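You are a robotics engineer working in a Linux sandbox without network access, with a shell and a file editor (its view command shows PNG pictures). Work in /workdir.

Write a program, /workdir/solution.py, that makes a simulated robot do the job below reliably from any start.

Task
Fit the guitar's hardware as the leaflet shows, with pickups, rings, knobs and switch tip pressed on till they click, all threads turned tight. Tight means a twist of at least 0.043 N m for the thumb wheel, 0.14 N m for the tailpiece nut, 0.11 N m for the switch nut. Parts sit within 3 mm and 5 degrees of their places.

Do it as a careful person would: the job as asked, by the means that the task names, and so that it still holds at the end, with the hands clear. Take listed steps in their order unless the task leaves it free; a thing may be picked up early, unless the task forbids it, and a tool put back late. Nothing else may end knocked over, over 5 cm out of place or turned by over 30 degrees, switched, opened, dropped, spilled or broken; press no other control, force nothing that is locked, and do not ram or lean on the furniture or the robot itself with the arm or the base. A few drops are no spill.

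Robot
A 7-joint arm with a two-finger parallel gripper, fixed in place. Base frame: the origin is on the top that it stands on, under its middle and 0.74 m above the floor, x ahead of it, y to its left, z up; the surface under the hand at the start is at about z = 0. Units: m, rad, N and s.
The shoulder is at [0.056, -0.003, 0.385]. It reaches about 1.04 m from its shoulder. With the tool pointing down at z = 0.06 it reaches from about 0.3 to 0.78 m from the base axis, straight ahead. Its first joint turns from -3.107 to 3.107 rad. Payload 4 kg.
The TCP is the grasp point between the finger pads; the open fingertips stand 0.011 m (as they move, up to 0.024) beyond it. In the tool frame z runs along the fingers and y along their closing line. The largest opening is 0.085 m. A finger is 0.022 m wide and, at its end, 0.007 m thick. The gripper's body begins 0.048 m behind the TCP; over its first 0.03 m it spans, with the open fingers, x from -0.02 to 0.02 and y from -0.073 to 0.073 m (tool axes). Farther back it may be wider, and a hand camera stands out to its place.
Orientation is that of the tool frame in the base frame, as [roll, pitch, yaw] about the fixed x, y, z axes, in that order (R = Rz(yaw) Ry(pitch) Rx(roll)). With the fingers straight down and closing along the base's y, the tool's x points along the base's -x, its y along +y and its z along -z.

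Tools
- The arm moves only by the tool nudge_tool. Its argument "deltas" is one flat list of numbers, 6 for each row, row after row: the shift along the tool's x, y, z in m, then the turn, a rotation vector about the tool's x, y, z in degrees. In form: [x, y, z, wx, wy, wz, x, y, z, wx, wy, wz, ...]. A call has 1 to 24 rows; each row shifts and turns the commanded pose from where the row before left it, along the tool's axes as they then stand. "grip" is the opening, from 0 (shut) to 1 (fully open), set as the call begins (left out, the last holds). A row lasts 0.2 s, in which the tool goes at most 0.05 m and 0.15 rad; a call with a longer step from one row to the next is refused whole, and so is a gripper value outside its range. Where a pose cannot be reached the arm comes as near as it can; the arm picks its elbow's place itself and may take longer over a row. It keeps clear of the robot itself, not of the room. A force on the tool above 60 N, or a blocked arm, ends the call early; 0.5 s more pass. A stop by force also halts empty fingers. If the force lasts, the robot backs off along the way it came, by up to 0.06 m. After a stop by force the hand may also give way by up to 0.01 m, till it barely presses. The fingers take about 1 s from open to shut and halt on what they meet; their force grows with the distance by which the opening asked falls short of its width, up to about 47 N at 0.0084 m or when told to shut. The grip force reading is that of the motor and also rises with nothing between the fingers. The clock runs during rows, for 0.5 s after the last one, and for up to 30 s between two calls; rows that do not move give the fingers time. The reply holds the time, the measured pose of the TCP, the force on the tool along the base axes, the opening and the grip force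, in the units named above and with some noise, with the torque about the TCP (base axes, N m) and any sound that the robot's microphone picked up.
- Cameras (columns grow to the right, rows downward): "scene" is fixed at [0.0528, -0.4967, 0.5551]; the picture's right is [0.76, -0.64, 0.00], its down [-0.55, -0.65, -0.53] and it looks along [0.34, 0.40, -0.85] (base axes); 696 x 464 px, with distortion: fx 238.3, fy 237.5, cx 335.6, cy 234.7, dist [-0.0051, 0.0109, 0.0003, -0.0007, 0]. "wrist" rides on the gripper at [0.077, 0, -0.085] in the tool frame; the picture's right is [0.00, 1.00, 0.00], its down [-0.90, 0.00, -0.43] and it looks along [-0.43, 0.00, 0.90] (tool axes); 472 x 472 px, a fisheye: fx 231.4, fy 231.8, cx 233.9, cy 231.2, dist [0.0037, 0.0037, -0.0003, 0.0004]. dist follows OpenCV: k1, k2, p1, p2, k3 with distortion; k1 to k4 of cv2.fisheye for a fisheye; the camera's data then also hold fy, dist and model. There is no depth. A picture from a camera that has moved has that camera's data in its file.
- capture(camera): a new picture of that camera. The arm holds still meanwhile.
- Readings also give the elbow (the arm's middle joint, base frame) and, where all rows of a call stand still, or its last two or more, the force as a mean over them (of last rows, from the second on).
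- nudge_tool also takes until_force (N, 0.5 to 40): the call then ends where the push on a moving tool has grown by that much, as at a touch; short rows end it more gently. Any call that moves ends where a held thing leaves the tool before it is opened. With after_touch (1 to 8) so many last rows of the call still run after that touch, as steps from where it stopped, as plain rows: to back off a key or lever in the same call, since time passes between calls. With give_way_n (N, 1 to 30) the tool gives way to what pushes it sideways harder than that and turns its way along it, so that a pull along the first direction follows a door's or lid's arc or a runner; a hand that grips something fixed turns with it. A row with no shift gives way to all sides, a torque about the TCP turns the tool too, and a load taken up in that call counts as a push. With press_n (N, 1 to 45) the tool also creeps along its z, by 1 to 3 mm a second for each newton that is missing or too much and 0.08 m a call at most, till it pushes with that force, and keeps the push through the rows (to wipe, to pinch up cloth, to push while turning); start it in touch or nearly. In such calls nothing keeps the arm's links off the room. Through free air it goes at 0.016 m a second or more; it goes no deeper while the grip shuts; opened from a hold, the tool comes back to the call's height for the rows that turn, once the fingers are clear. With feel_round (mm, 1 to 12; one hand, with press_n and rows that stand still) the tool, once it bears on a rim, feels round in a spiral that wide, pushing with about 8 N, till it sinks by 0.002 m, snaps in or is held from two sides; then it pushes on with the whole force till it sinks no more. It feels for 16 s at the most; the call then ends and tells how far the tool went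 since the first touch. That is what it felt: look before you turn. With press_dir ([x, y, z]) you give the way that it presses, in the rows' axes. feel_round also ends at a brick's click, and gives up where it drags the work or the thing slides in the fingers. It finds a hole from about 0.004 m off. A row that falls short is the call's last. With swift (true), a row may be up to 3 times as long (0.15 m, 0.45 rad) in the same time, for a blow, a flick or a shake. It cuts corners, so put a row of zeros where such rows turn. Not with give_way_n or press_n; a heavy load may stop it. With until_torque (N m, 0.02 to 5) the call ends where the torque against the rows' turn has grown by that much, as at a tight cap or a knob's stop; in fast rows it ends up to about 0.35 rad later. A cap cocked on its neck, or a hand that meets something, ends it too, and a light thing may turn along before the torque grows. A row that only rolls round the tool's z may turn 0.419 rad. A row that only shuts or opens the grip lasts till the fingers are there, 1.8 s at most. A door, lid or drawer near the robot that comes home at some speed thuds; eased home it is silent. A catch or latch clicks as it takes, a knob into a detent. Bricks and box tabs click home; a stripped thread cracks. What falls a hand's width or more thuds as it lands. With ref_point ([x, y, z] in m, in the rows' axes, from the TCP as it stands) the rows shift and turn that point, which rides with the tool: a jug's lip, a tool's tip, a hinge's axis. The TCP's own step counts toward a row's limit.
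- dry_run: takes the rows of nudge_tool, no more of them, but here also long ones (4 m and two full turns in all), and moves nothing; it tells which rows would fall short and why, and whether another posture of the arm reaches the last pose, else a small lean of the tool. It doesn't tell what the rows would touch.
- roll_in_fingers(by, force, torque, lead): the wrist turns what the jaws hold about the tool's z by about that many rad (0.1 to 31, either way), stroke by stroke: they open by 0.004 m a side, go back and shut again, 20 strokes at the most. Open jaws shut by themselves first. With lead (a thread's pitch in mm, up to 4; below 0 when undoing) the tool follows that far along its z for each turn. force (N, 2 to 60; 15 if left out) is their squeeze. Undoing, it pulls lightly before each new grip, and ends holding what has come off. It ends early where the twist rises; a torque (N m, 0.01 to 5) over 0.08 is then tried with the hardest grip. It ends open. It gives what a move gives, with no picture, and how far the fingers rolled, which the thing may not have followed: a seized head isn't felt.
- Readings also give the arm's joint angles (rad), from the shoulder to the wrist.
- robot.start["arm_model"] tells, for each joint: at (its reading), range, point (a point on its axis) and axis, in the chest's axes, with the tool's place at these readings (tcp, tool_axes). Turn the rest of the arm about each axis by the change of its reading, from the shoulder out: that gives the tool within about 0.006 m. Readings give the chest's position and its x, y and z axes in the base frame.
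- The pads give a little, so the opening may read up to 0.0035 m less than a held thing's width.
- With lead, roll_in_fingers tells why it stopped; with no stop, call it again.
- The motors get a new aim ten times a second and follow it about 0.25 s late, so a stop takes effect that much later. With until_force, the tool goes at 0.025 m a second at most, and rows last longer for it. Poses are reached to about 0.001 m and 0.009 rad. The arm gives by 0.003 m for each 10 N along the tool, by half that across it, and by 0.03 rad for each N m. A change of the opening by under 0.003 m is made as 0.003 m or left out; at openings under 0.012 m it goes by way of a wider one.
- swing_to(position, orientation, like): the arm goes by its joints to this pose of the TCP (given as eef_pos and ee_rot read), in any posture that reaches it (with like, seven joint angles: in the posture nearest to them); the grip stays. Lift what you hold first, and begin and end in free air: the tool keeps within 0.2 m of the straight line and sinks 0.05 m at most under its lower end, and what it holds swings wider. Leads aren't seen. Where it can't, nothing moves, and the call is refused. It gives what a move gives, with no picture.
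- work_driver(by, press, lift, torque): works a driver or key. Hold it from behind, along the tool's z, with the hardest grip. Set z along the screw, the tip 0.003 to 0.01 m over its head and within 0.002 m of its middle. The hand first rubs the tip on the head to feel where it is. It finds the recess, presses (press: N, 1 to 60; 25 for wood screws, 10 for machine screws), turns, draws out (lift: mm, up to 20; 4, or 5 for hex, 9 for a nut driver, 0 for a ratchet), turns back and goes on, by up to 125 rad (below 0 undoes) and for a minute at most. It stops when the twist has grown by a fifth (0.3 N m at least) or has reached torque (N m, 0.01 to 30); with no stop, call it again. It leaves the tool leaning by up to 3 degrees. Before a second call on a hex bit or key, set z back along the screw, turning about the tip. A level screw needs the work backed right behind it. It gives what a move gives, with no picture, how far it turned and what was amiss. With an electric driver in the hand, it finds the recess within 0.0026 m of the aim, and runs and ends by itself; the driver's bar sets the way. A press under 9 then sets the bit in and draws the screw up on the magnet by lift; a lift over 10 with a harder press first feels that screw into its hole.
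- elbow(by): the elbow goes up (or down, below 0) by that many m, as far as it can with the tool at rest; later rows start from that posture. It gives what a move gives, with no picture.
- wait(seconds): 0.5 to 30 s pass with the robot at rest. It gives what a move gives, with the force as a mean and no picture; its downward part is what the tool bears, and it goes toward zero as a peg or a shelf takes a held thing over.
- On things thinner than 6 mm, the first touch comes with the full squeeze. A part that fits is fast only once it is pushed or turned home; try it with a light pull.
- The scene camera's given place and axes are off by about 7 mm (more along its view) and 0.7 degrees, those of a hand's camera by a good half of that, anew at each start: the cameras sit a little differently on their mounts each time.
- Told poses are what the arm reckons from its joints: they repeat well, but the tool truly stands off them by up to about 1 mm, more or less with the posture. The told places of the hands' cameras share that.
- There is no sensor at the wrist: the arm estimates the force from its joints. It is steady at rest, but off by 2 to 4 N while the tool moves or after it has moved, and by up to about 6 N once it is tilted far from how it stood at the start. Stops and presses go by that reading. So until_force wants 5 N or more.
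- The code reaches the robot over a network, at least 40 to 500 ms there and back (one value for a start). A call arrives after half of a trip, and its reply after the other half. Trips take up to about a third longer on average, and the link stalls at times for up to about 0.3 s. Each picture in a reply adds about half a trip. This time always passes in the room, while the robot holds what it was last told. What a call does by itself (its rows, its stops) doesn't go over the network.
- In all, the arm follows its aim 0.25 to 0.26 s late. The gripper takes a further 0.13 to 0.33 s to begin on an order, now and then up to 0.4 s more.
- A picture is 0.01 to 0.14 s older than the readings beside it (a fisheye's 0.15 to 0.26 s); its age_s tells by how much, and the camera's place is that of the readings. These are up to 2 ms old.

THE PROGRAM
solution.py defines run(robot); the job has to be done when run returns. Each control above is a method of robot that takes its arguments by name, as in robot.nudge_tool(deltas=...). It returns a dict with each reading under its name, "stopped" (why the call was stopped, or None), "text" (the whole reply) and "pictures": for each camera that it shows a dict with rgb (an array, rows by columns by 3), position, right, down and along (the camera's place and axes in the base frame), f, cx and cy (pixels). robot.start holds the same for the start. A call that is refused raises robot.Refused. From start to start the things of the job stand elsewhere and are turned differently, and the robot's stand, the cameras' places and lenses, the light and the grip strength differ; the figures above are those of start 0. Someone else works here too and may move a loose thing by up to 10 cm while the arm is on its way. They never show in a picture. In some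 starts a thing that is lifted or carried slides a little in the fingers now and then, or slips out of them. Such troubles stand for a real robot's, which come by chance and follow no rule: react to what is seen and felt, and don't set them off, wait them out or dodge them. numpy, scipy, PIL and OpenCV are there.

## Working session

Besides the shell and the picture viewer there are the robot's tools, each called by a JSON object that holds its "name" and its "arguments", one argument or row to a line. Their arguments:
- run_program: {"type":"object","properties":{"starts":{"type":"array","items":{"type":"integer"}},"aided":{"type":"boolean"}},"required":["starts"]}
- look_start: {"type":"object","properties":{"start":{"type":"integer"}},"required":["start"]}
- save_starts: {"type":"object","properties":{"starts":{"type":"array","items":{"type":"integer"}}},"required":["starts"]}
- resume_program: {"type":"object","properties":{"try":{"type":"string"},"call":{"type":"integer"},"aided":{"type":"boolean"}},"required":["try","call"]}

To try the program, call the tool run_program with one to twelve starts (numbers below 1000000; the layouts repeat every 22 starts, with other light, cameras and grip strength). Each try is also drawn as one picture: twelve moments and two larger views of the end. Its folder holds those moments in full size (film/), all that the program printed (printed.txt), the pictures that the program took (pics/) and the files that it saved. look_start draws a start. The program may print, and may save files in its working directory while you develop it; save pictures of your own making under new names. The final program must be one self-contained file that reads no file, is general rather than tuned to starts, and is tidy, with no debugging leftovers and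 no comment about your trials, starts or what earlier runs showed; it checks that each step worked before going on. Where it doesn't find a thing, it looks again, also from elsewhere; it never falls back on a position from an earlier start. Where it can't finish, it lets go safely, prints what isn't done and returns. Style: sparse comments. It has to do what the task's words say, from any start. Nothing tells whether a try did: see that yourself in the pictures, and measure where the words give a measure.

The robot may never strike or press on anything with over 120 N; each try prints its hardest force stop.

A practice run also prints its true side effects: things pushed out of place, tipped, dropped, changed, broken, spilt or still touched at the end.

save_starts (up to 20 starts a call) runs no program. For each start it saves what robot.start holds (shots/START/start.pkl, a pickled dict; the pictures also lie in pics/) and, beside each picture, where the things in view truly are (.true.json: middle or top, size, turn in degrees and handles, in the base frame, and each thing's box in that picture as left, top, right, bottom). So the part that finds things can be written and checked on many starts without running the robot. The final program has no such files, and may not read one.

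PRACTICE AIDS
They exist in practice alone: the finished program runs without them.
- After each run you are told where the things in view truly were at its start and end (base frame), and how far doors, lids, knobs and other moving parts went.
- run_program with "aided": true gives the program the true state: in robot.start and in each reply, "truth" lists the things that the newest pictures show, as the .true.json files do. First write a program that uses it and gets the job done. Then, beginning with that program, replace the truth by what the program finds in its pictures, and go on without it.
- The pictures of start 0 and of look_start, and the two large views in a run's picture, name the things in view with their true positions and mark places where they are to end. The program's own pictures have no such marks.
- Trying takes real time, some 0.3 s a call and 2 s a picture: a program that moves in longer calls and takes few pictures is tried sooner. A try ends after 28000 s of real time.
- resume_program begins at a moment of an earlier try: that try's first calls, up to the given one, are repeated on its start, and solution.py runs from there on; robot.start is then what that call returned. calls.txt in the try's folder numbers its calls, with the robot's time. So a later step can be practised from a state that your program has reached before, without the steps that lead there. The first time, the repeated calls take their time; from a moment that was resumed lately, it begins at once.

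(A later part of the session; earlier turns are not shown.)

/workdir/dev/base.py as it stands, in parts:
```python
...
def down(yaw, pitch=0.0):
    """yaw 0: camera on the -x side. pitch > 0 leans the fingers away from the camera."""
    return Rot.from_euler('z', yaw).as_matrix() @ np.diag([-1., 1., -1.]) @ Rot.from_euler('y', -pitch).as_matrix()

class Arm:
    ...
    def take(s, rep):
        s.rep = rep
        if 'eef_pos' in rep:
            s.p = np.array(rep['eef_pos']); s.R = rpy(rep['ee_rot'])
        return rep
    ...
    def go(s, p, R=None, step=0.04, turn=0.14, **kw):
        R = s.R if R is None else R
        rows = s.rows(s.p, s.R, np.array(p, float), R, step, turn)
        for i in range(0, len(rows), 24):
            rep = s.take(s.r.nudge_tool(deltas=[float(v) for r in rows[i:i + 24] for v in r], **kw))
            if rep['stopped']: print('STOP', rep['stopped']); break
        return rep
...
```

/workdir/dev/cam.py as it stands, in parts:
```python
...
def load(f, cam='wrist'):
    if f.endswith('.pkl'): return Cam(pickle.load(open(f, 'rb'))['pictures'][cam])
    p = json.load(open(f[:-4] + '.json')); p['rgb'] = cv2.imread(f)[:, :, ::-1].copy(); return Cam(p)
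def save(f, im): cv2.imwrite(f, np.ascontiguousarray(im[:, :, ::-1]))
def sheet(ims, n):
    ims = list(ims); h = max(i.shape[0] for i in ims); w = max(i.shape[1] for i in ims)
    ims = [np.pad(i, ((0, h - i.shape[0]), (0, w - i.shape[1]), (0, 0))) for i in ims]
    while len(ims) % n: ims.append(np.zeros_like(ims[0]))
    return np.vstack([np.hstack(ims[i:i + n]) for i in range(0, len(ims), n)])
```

View /workdir/tmp/a.png

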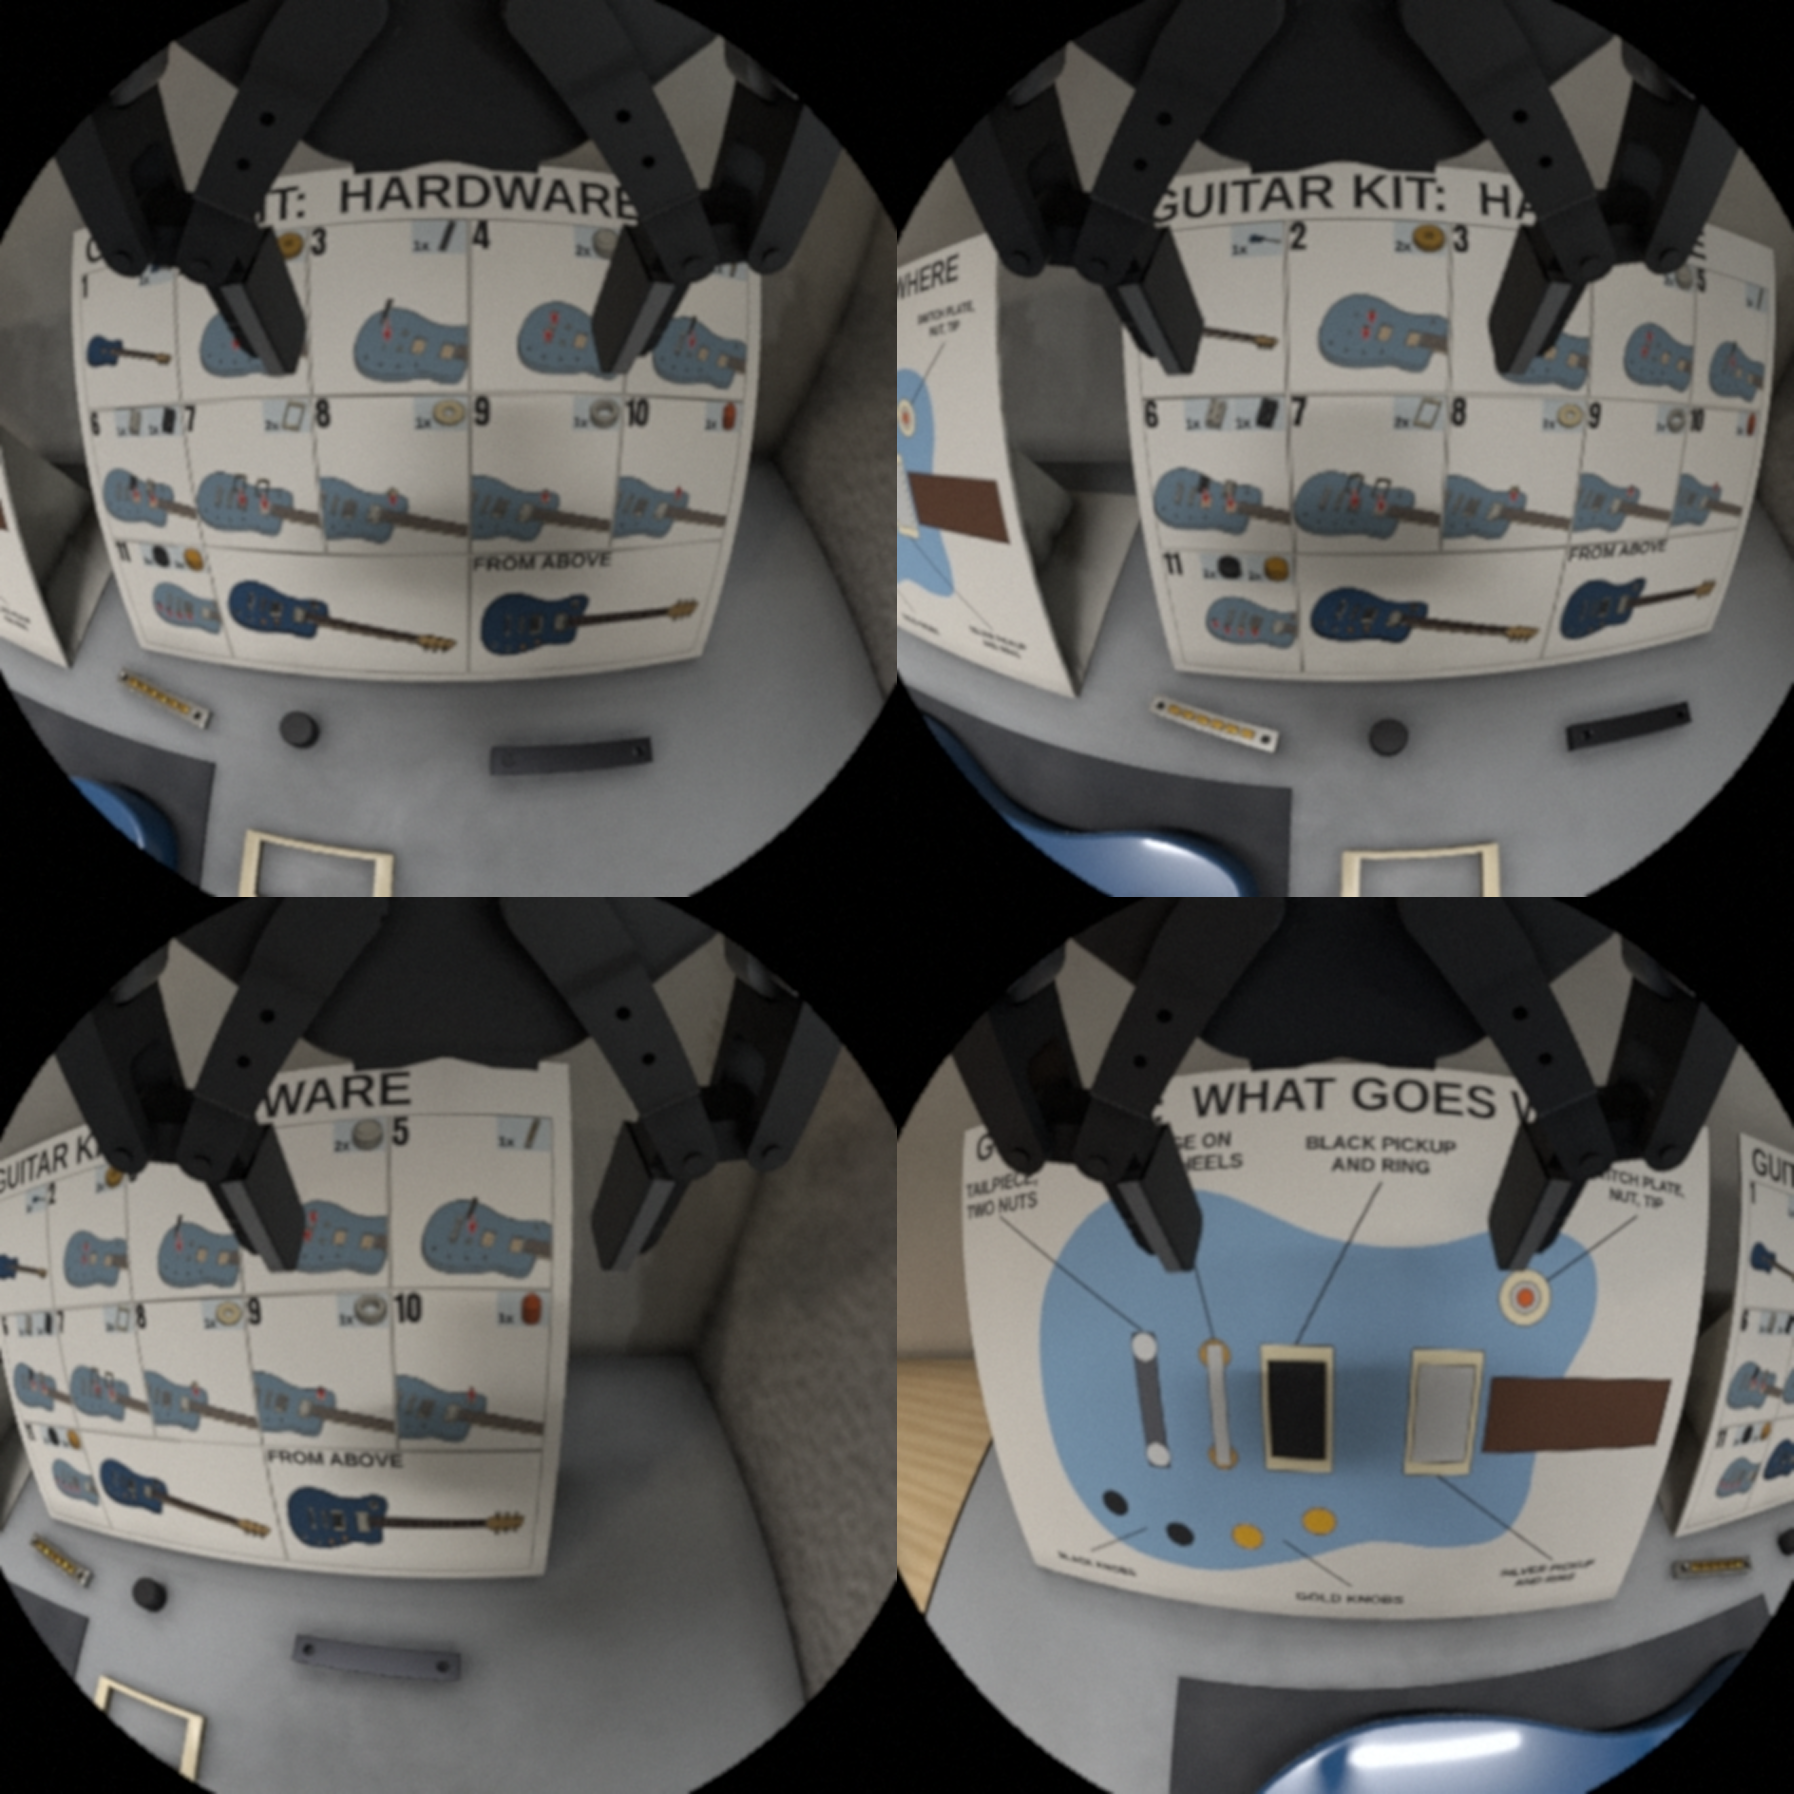

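View /workdir/tmp/b.png

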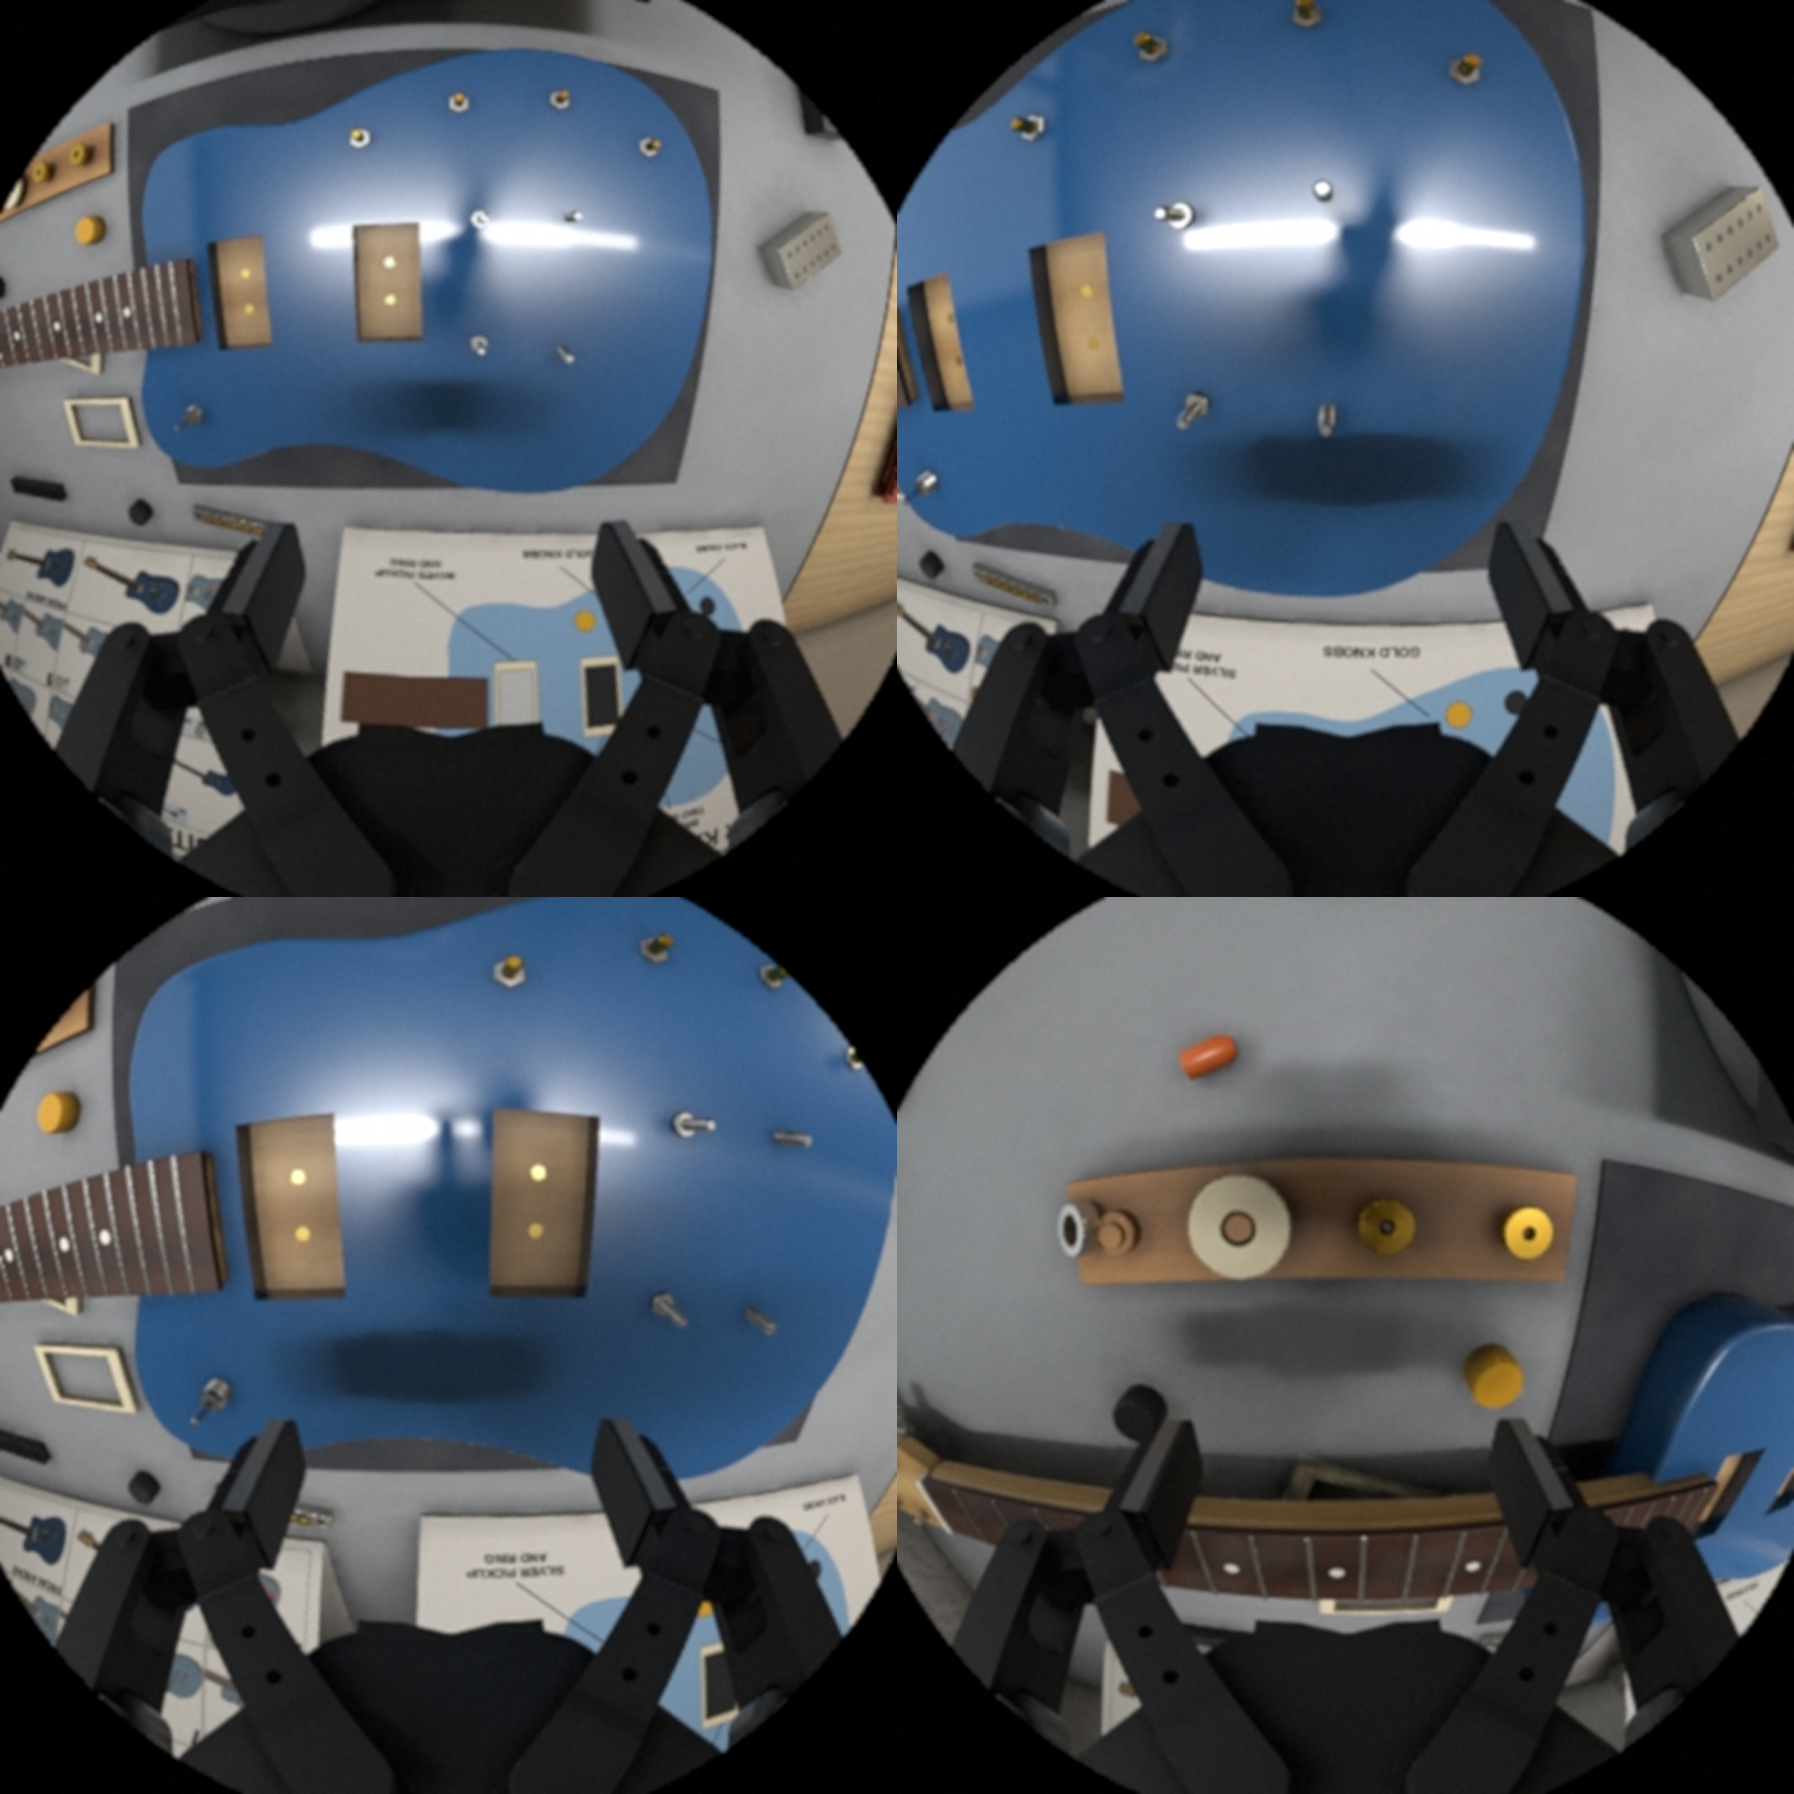

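View /workdir/runs/004_start0/film.png

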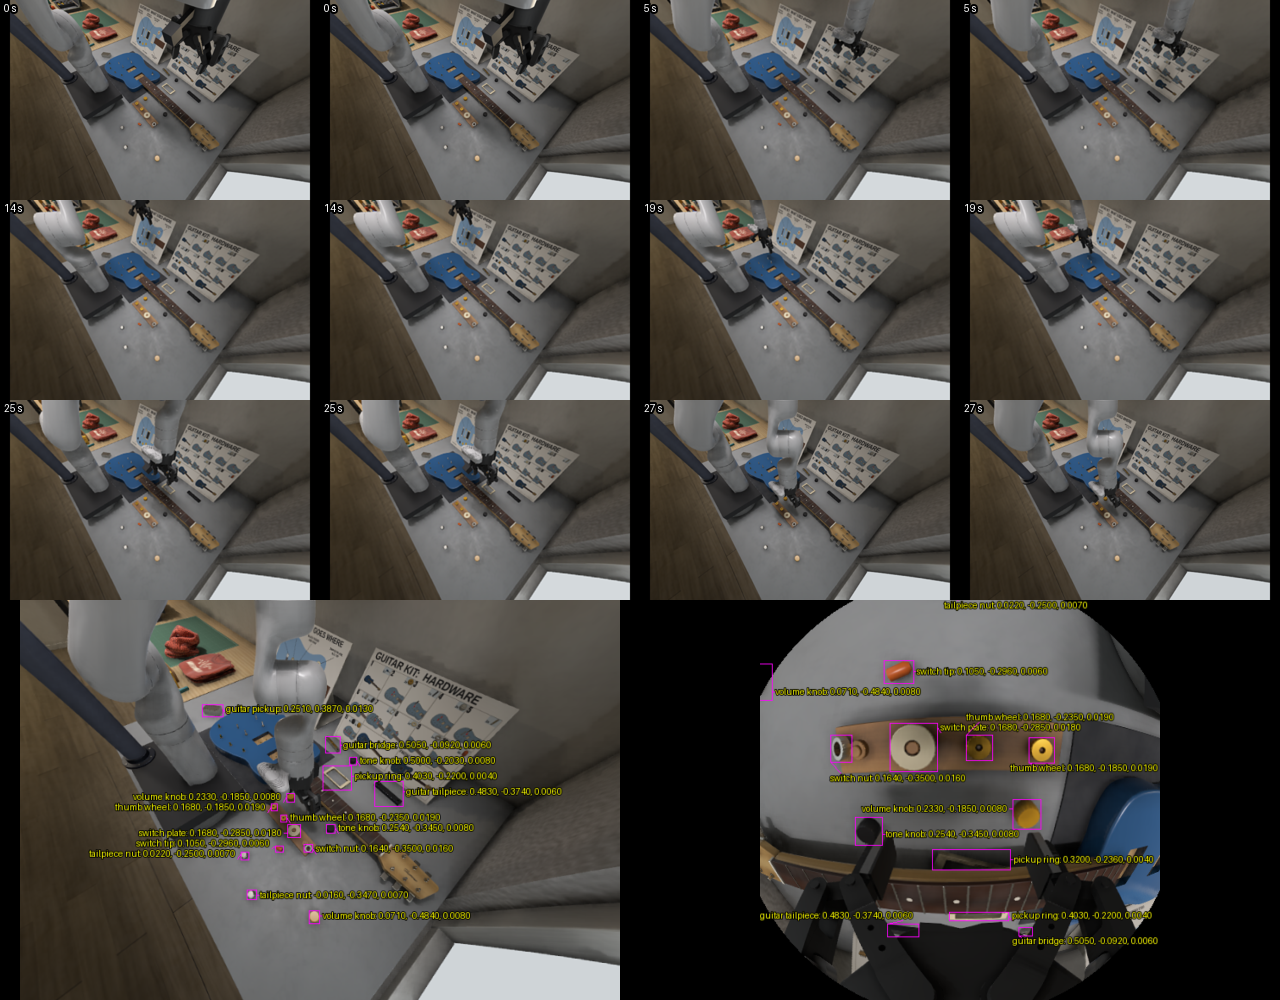

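```bash
cd /workdir
python3 - <<'E'
import json,glob,collections
for s in [20,21,22,23,44,45]:
    T={}
    for c in ['scene','wrist']:
        d=json.load(open(f'shots/{s}/pics/000_{c}.true.json'))
        for t in d['things']:
            T[(t['name'],tuple(t['centre']))]=t
    ab={'guitar bridge':'B','guitar tailpiece':'TP','switch plate':'SP','guitar pickup':'PU','pickup ring':'R','thumb wheel':'W','tailpiece nut':'TN','volume knob':'VK','tone knob':'TK','switch nut':'SN'}
    out=[]
    for (n,c),t in sorted(T.items()):
        out.append(f"{ab.get(n,n)}({c[0]*1000:.0f},{c[1]*1000:.0f},{c[2]*1000:.0f}|{t['yaw']:.0f}"+(f" T{t['tilt']}" if t['tilt'] else '')+')')
    print(s,' '.join(out))
import pickle
for s in [0,22,44,1,23,45]:
    st=pickle.load(open(f'shots/{s}/start.pkl','rb'))
    print(s,st['eef_pos'],st['chest position'],st['pictures']['scene']['position'],st['pictures']['scene']['f'],st['pictures']['wrist']['f'],st['pictures']['wrist']['cx'],st['pictures']['wrist']['dist'])
E
```

```text
20 B(630,61,6|61) PU(50,258,13|86) PU(185,334,13|49) TP(715,-21,6|49) R(617,-47,4|43) R(741,-159,4|51) SN(532,-294,20|-48) SP(497,-260,18|135) TN(420,-318,7|-102) TN(523,-474,7|163) W(439,-196,15|-42 T27) W(462,-224,19|-45) TK(608,-155,8|-50) TK(858,-146,8|48) VK(328,-355,8|15) VK(472,-143,8|-45)
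21 B(486,-72,6|-167) PU(149,324,13|129) PU(257,306,13|66) TP(487,-234,6|-8) R(403,-270,4|-2) R(432,-391,4|20) SN(168,-385,20|-90) SP(168,-335,18|90) switch tip(511,-470,6|117 T90) TN(-11,-401,7|-61) TN(218,-461,7|-124) W(168,-285,19|-90) W(173,-250,11|-88) TK(57,-362,8|-10) VK(114,-292,8|119) VK(228,-356,8|-103)
22 B(505,-92,6|169) PU(111,411,13|-80) PU(251,387,13|37) TP(483,-374,6|-3) R(320,-236,4|-20) R(403,-220,4|-2) SN(164,-350,16|-92 T28) SP(168,-285,18|90) TN(-16,-347,7|6) TN(22,-250,7|146) W(168,-235,19|-90) W(168,-185,19|-90) TK(254,-345,8|-55) TK(500,-203,8|-100) VK(71,-484,8|-124) VK(233,-185,8|-90)
23 B(505,-174,6|-14) PU(164,430,13|-82) PU(400,493,13|107) TP(472,-357,6|-1) R(398,-342,4|6) R(403,-170,4|-2) SN(168,-284,20|-102) SP(168,-235,18|90) TN(30,-324,7|-10) TN(106,-218,7|-175) W(168,-186,19|-87) W(168,-135,19|-90) TK(231,-212,8|-82) TK(327,-202,8|-92) VK(103,-448,8|-146) VK(233,-135,8|-90)
44 B(505,-92,6|169) PU(111,411,13|-80) PU(251,387,13|37) TP(483,-374,6|-3) R(320,-236,4|-20) R(403,-220,4|-2) SN(164,-350,16|-92 T28) SP(168,-285,18|90) TN(-16,-347,7|6) TN(22,-250,7|146) W(168,-235,19|-90) W(168,-185,19|-90) TK(254,-345,8|-55) TK(500,-203,8|-100) VK(71,-484,8|-124) VK(233,-185,8|-90)
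45 B(505,-174,6|-14) PU(164,430,13|-82) PU(400,493,13|107) TP(472,-357,6|-1) R(398,-342,4|6) R(403,-170,4|-2) SN(168,-284,20|-102) SP(168,-235,18|90) TN(30,-324,7|-10) TN(106,-218,7|-175) W(168,-186,19|-87) W(168,-135,19|-90) TK(231,-212,8|-82) TK(327,-202,8|-92) VK(103,-448,8|-146) VK(233,-135,8|-90)
0 [0.2811, -0.3637, 0.3642] [0.0001, -0.0001, 0.3847] [ 0.0528 -0.4967  0.5551] 238.3 231.4 233.9 [ 0.0037  0.0037 -0.0003  0.0004]
22 [0.5429, 0.0318, 0.3127] [-0.0001, -0.0002, 0.3847] [ 0.3968 -0.4954  0.5561] 238.3 231.4 233.9 [ 0.0037  0.0037 -0.0003  0.0004]
44 [0.2009, -0.3907, 0.315] [-0.0, -0.0001, 0.3846] [ 0.3994 -0.4958  0.5551] 297.1 231.4 233.9 [ 0.0037  0.0037 -0.0003  0.0004]
1 [0.4547, 0.1546, 0.3358] [0.0, -0.0, 0.3848] [ 0.2187 -0.4953  0.7155] 307.1 231.4 233.9 [ 0.0037  0.0037 -0.0003  0.0004]
23 [0.5446, 0.0639, 0.2723] [0.0, -0.0001, 0.3848] [ 0.2193 -0.4955  0.7153] 288.8 231.4 233.9 [ 0.0037  0.0037 -0.0003  0.0004]
45 [0.4089, -0.2231, 0.2967] [0.0001, -0.0, 0.3846] [0.3998 0.4957 0.7151] 294.5 231.4 233.9 [ 0.0037  0.0037 -0.0003  0.0004]
```

```bash
cd /workdir/dev && python3 - <<'E'
from cam import *
ims=[]
for s in [20,21]:
    st=pickle.load(open(f'../shots/{s}/start.pkl','rb'))
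    print(st['eef_pos'])
    ims+= [st['pictures']['scene']['rgb'],st['pictures']['wrist']['rgb']]
for s in [5,12]:
    st=pickle.load(open(f'../shots/{s}/start.pkl','rb'))
    ims+= [st['pictures']['scene']['rgb'],st['pictures']['wrist']['rgb']]
save('../tmp/a.png',sheet(ims[:4],2))
E
```

```text
[0.413, 0.2627, 0.2939]
[0.4978, -0.2182, 0.3427]
```

View /workdir/tmp/a.png

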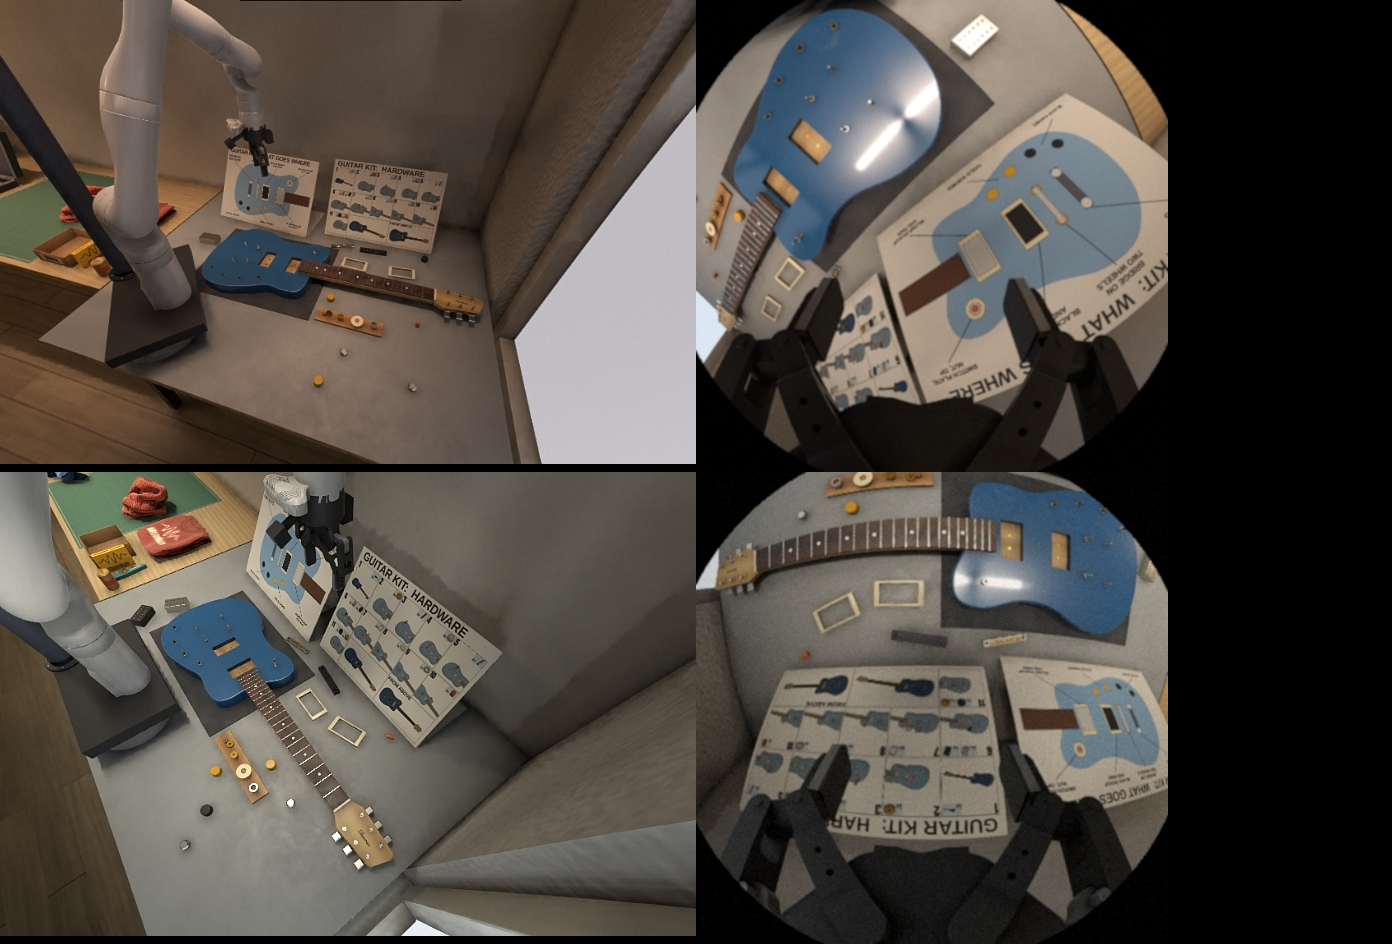

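```bash
cd /workdir && cat >> dev/base.py <<'E'

class Kin:
    def __init__(s, start):
        m = start['arm_model']; C = np.array(start['chest axes']).T; c = np.array(start['chest position'])
        s.at = np.array(m['at']); s.lim = np.array(m['range'])
        s.pt = np.array(m['point']) @ C.T + c; s.ax = np.array(m['axis']) @ C.T
        s.ax /= np.linalg.norm(s.ax, axis=1, keepdims=True)
        s.tcp = C @ np.array(m['tcp']) + c; s.R0 = Rot.from_matrix(C @ np.array(m['tool_axes']).T).as_matrix()
    def fk(s, q):
        R = np.eye(3); t = np.zeros(3); P = []; A = []
        for i in range(7):
            p = R @ s.pt[i] + t; a = R @ s.ax[i]; P.append(p); A.append(a)
            M = cv2.Rodrigues(a * (q[i] - s.at[i]))[0]
            R = M @ R; t = M @ (t - p) + p
        return R @ s.tcp + t, R @ s.R0, np.array(P), np.array(A)
    def ik(s, p, R, q0=None):
        if q0 is None:
            az = math.atan2(p[1], p[0] - s.pt[0][0]); yaw = math.atan2(-R[1, 0], -R[0, 0])
            q0 = [az, 0.4, 0, 1.8, 0, 0.9, (yaw - az) % (2 * math.pi) - math.pi]
        q = np.clip(np.array(q0, float), s.lim[:, 0], s.lim[:, 1])
        for _ in range(80):
            x, M, P, A = s.fk(q)
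            e = np.r_[p - x, 0.3 * cv2.Rodrigues(R @ M.T)[0].ravel()]
            if np.linalg.norm(e) < 1e-4: break
            J = np.r_[np.cross(A, x - P).T, 0.3 * A.T]
            for _ in range(3):
                dq = J.T @ np.linalg.solve(J @ J.T + 1e-4 * np.eye(6), e)
                bad = ((q <= s.lim[:, 0]) & (dq < 0)) | ((q >= s.lim[:, 1]) & (dq > 0))
                if not bad.any(): break
                J[:, bad] = 0
            q = np.clip(q + dq * min(1, 0.3 / (np.abs(dq).max() + 1e-9)), s.lim[:, 0], s.lim[:, 1])
        return q, np.linalg.norm(e)
E
cat dev/base.py > solution.py; cat >> solution.py <<'E'

def run(robot):
    a = Arm(robot); k = Kin(robot.start); n = [0]
    def swing(p, R):
        q, e = k.ik(np.array(p), R)
        try:
            rep = a.take(robot.swing_to(position=list(map(float, p)), orientation=list(map(float, Rot.from_matrix(R).as_euler('xyz'))), like=list(map(float, q))))
        except robot.Refused as ex:
            print('REFUSED', p, e, ex); return False
        print(np.round(p, 3), round(e, 4), rep['time'], rep['stopped'], np.round(q, 2), rep['joint angles'], np.round(a.p - p, 4))
        return True
    def shot():
        rep = a.r.capture(camera='wrist'); rep['arm'] = a.rep
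        pickle.dump(rep, open('g%02d.pkl' % n[0], 'wb')); n[0] += 1
    pi = math.pi
    for yaw in [pi, pi / 2, -pi / 2, 0.3]:
        c = np.array([math.cos(yaw), math.sin(yaw), 0])
        if not swing(np.array([0.33, 0.14, 0.22]), down(yaw)): continue
        shot()
        for y in [0.0, 0.1, 0.2, 0.28]:
            x = 0.33 if y else 0.40
            rep = a.go(np.array([x, y, 0.11]) + 0.02 * c, down(yaw)); shot()
        a.go([0.33, 0.14, 0.22])
    swing([0.36, 0.2, 0.22], down(pi))
    for p in [[0.27, 0.15, 0.12], [0.22, 0.22, 0.11], [0.22, 0.3, 0.11]]:
        a.go(p, down(pi, 0.3)); shot()
    a.go([0.36, 0.2, 0.22], down(pi))
    a.go([0.36, -0.25, 0.22], down(pi)); shot()
    a.go([0.40, -0.25, 0.06], down(pi, 0.7)); shot()
    a.go([0.40, -0.40, 0.06], down(pi, 0.7)); shot()
    a.go([0.36, -0.25, 0.22], down(pi))
    swing([0.15, -0.33, 0.25], down(pi / 2)); shot()
    a.go([0.12, -0.33, 0.12], down(pi / 2, 0.6)); shot()
    a.go([0.15, -0.33, 0.25], down(pi / 2))
    swing([0.25, -0.33, 0.25], down(0))
    a.go([0.23, -0.33, 0.07], down(0, 0.6)); shot()
    a.go([0.20, -0.2, 0.07], down(0, 0.0)); shot()
    a.go([0.20, -0.25, 0.2], down(0, 0.0)); shot()
    robot.capture(camera='scene')
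E
```

```text
(no output)
```

{"name": "run_program", "arguments": {
  "starts": [1],
  "aided": true
}}

```text
start 1: the program ran to its end; ended at 122 s after 72 calls; force stops 0; side effects: none; picture: runs/005_start1/film.png
truly, at the start (base frame, m): guitar bridge middle [0.505, -0.174, 0.006], turned -14.0 degrees; guitar tailpiece middle [0.472, -0.357, 0.006], turned -1.0 degrees; switch plate middle [0.168, -0.235, 0.018], turned 90.0 degrees; guitar pickup middle [0.164, 0.43, 0.013], turned -82.0 degrees; pickup ring middle [0.403, -0.17, 0.004], turned -2.0 degrees; guitar pickup middle [0.4, 0.493, 0.013], turned 107.0 degrees; pickup ring middle [0.398, -0.342, 0.004], turned 6.0 degrees; thumb wheel middle [0.168, -0.135, 0.019], turned -90.0 degrees; tailpiece nut middle [0.106, -0.218, 0.007], turned -175.0 degrees; thumb wheel middle [0.168, -0.186, 0.019], turned -87.0 degrees; tailpiece nut middle [0.03, -0.324, 0.007], turned -10.0 degrees; volume knob middle [0.233, -0.135, 0.008], turned -90.0 degrees; volume knob middle [0.103, -0.448, 0.008], turned -146.0 degrees; tone knob middle [0.327, -0.202, 0.008], turned -92.0 degrees; tone knob middle [0.231, -0.212, 0.008], turned -82.0 degrees; switch nut middle [0.168, -0.284, 0.02], turned -102.0 degrees
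truly, at the end (base frame, m): guitar bridge middle [0.505, -0.174, 0.006], turned -14.0 degrees; guitar tailpiece middle [0.472, -0.357, 0.006], turned -1.0 degrees; switch plate middle [0.168, -0.235, 0.018], turned 90.0 degrees; pickup ring middle [0.403, -0.17, 0.004], turned -2.0 degrees; guitar pickup middle [0.4, 0.493, 0.013], turned 107.0 degrees; pickup ring middle [0.398, -0.342, 0.004], turned 6.0 degrees; thumb wheel middle [0.168, -0.135, 0.019], turned -90.0 degrees; tailpiece nut middle [0.106, -0.218, 0.007], turned -175.0 degrees; thumb wheel middle [0.168, -0.186, 0.019], turned -87.0 degrees; tailpiece nut middle [0.03, -0.324, 0.007], turned -10.0 degrees; volume knob middle [0.233, -0.135, 0.008], turned -90.0 degrees; volume knob middle [0.103, -0.448, 0.008], turned -146.0 degrees; tone knob middle [0.231, -0.212, 0.008], turned -82.0 degrees; switch nut middle [0.168, -0.284, 0.02], turned -102.0 degrees; switch tip middle [0.485, -0.261, 0.006], turned 43.0 degrees; electric guitar middle [0.301, -0.128, 0.037], turned -90.0 degrees
[0.33 0.14 0.22] 0.0 9.2 None [ 0.47  0.3  -0.01  2.23  0.    0.61 -0.48] [0.443, 0.3, -0.04, 2.229, 0.023, 0.613, -0.497] [0.0004 0.0005 0.0001]
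[0.33 0.14 0.22] 0.0 24.2 None [ 0.47  0.3  -0.01  2.23  0.    0.61 -2.05] [0.513, 0.298, 0.045, 2.232, -0.021, 0.609, -2.021] [ 0.0004  0.     -0.0003]
[0.33 0.14 0.22] 0.0 43.7 None [ 0.47  0.3  -0.01  2.23  0.    0.61  1.09] [0.436, 0.3, -0.051, 2.231, 0.03, 0.611, 1.059] [-0.0001  0.0006  0.    ]
[0.33 0.14 0.22] 0.0 59.5 None [ 0.47  0.3  -0.01  2.23  0.    0.61  2.96] [0.471, 0.297, -0.003, 2.236, 0.0, 0.607, 2.967] [-0.0002  0.0002 -0.0004]
[0.36 0.2  0.22] 0.0 80.2 None [ 0.58  0.4  -0.    2.06  0.    0.68 -0.59] [0.592, 0.396, 0.012, 2.063, -0.007, 0.682, -0.572] [ 0.0011 -0.0003 -0.0004]
[ 0.15 -0.33  0.25] 0.0 103.1 None [-1.31  0.3  -0.    2.08  0.    0.76 -0.26] [-1.286, 0.3, 0.026, 2.077, -0.01, 0.763, -0.255] [ 0.0007 -0.0003  0.0002]
[ 0.25 -0.33  0.25] 0.0 115.0 None [-1.05  0.37 -0.    1.96  0.    0.81 -2.09] [-1.007, 0.375, 0.058, 1.96, -0.024, 0.81, -2.063] [-0.0005 -0.0003 -0.0009]
```

```bash
cd /workdir/dev && python3 - <<'E'
from cam import *
import glob
fs=sorted(glob.glob('../runs/005_start1/g*.pkl'))
for f in fs:
    r=pickle.load(open(f,'rb'))
    for t in r['truth']:
        if 'guitar' in t['name'] and t['name'] not in('guitar bridge','guitar tailpiece','guitar pickup'): print(f[-7:],t)
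ims=[]
for i,f in enumerate(fs):
    im=load(f).rgb.copy(); cv2.putText(im,str(i),(10,30),0,1,(255,255,0),2); ims.append(im)
save('../tmp/a.png',sheet([cv2.resize(i,None,fx=.7,fy=.7,interpolation=cv2.INTER_AREA) for i in ims[:23]],6))
save('../tmp/b.png',sheet(ims[23:],4))
E
```

```text
(no output)
```

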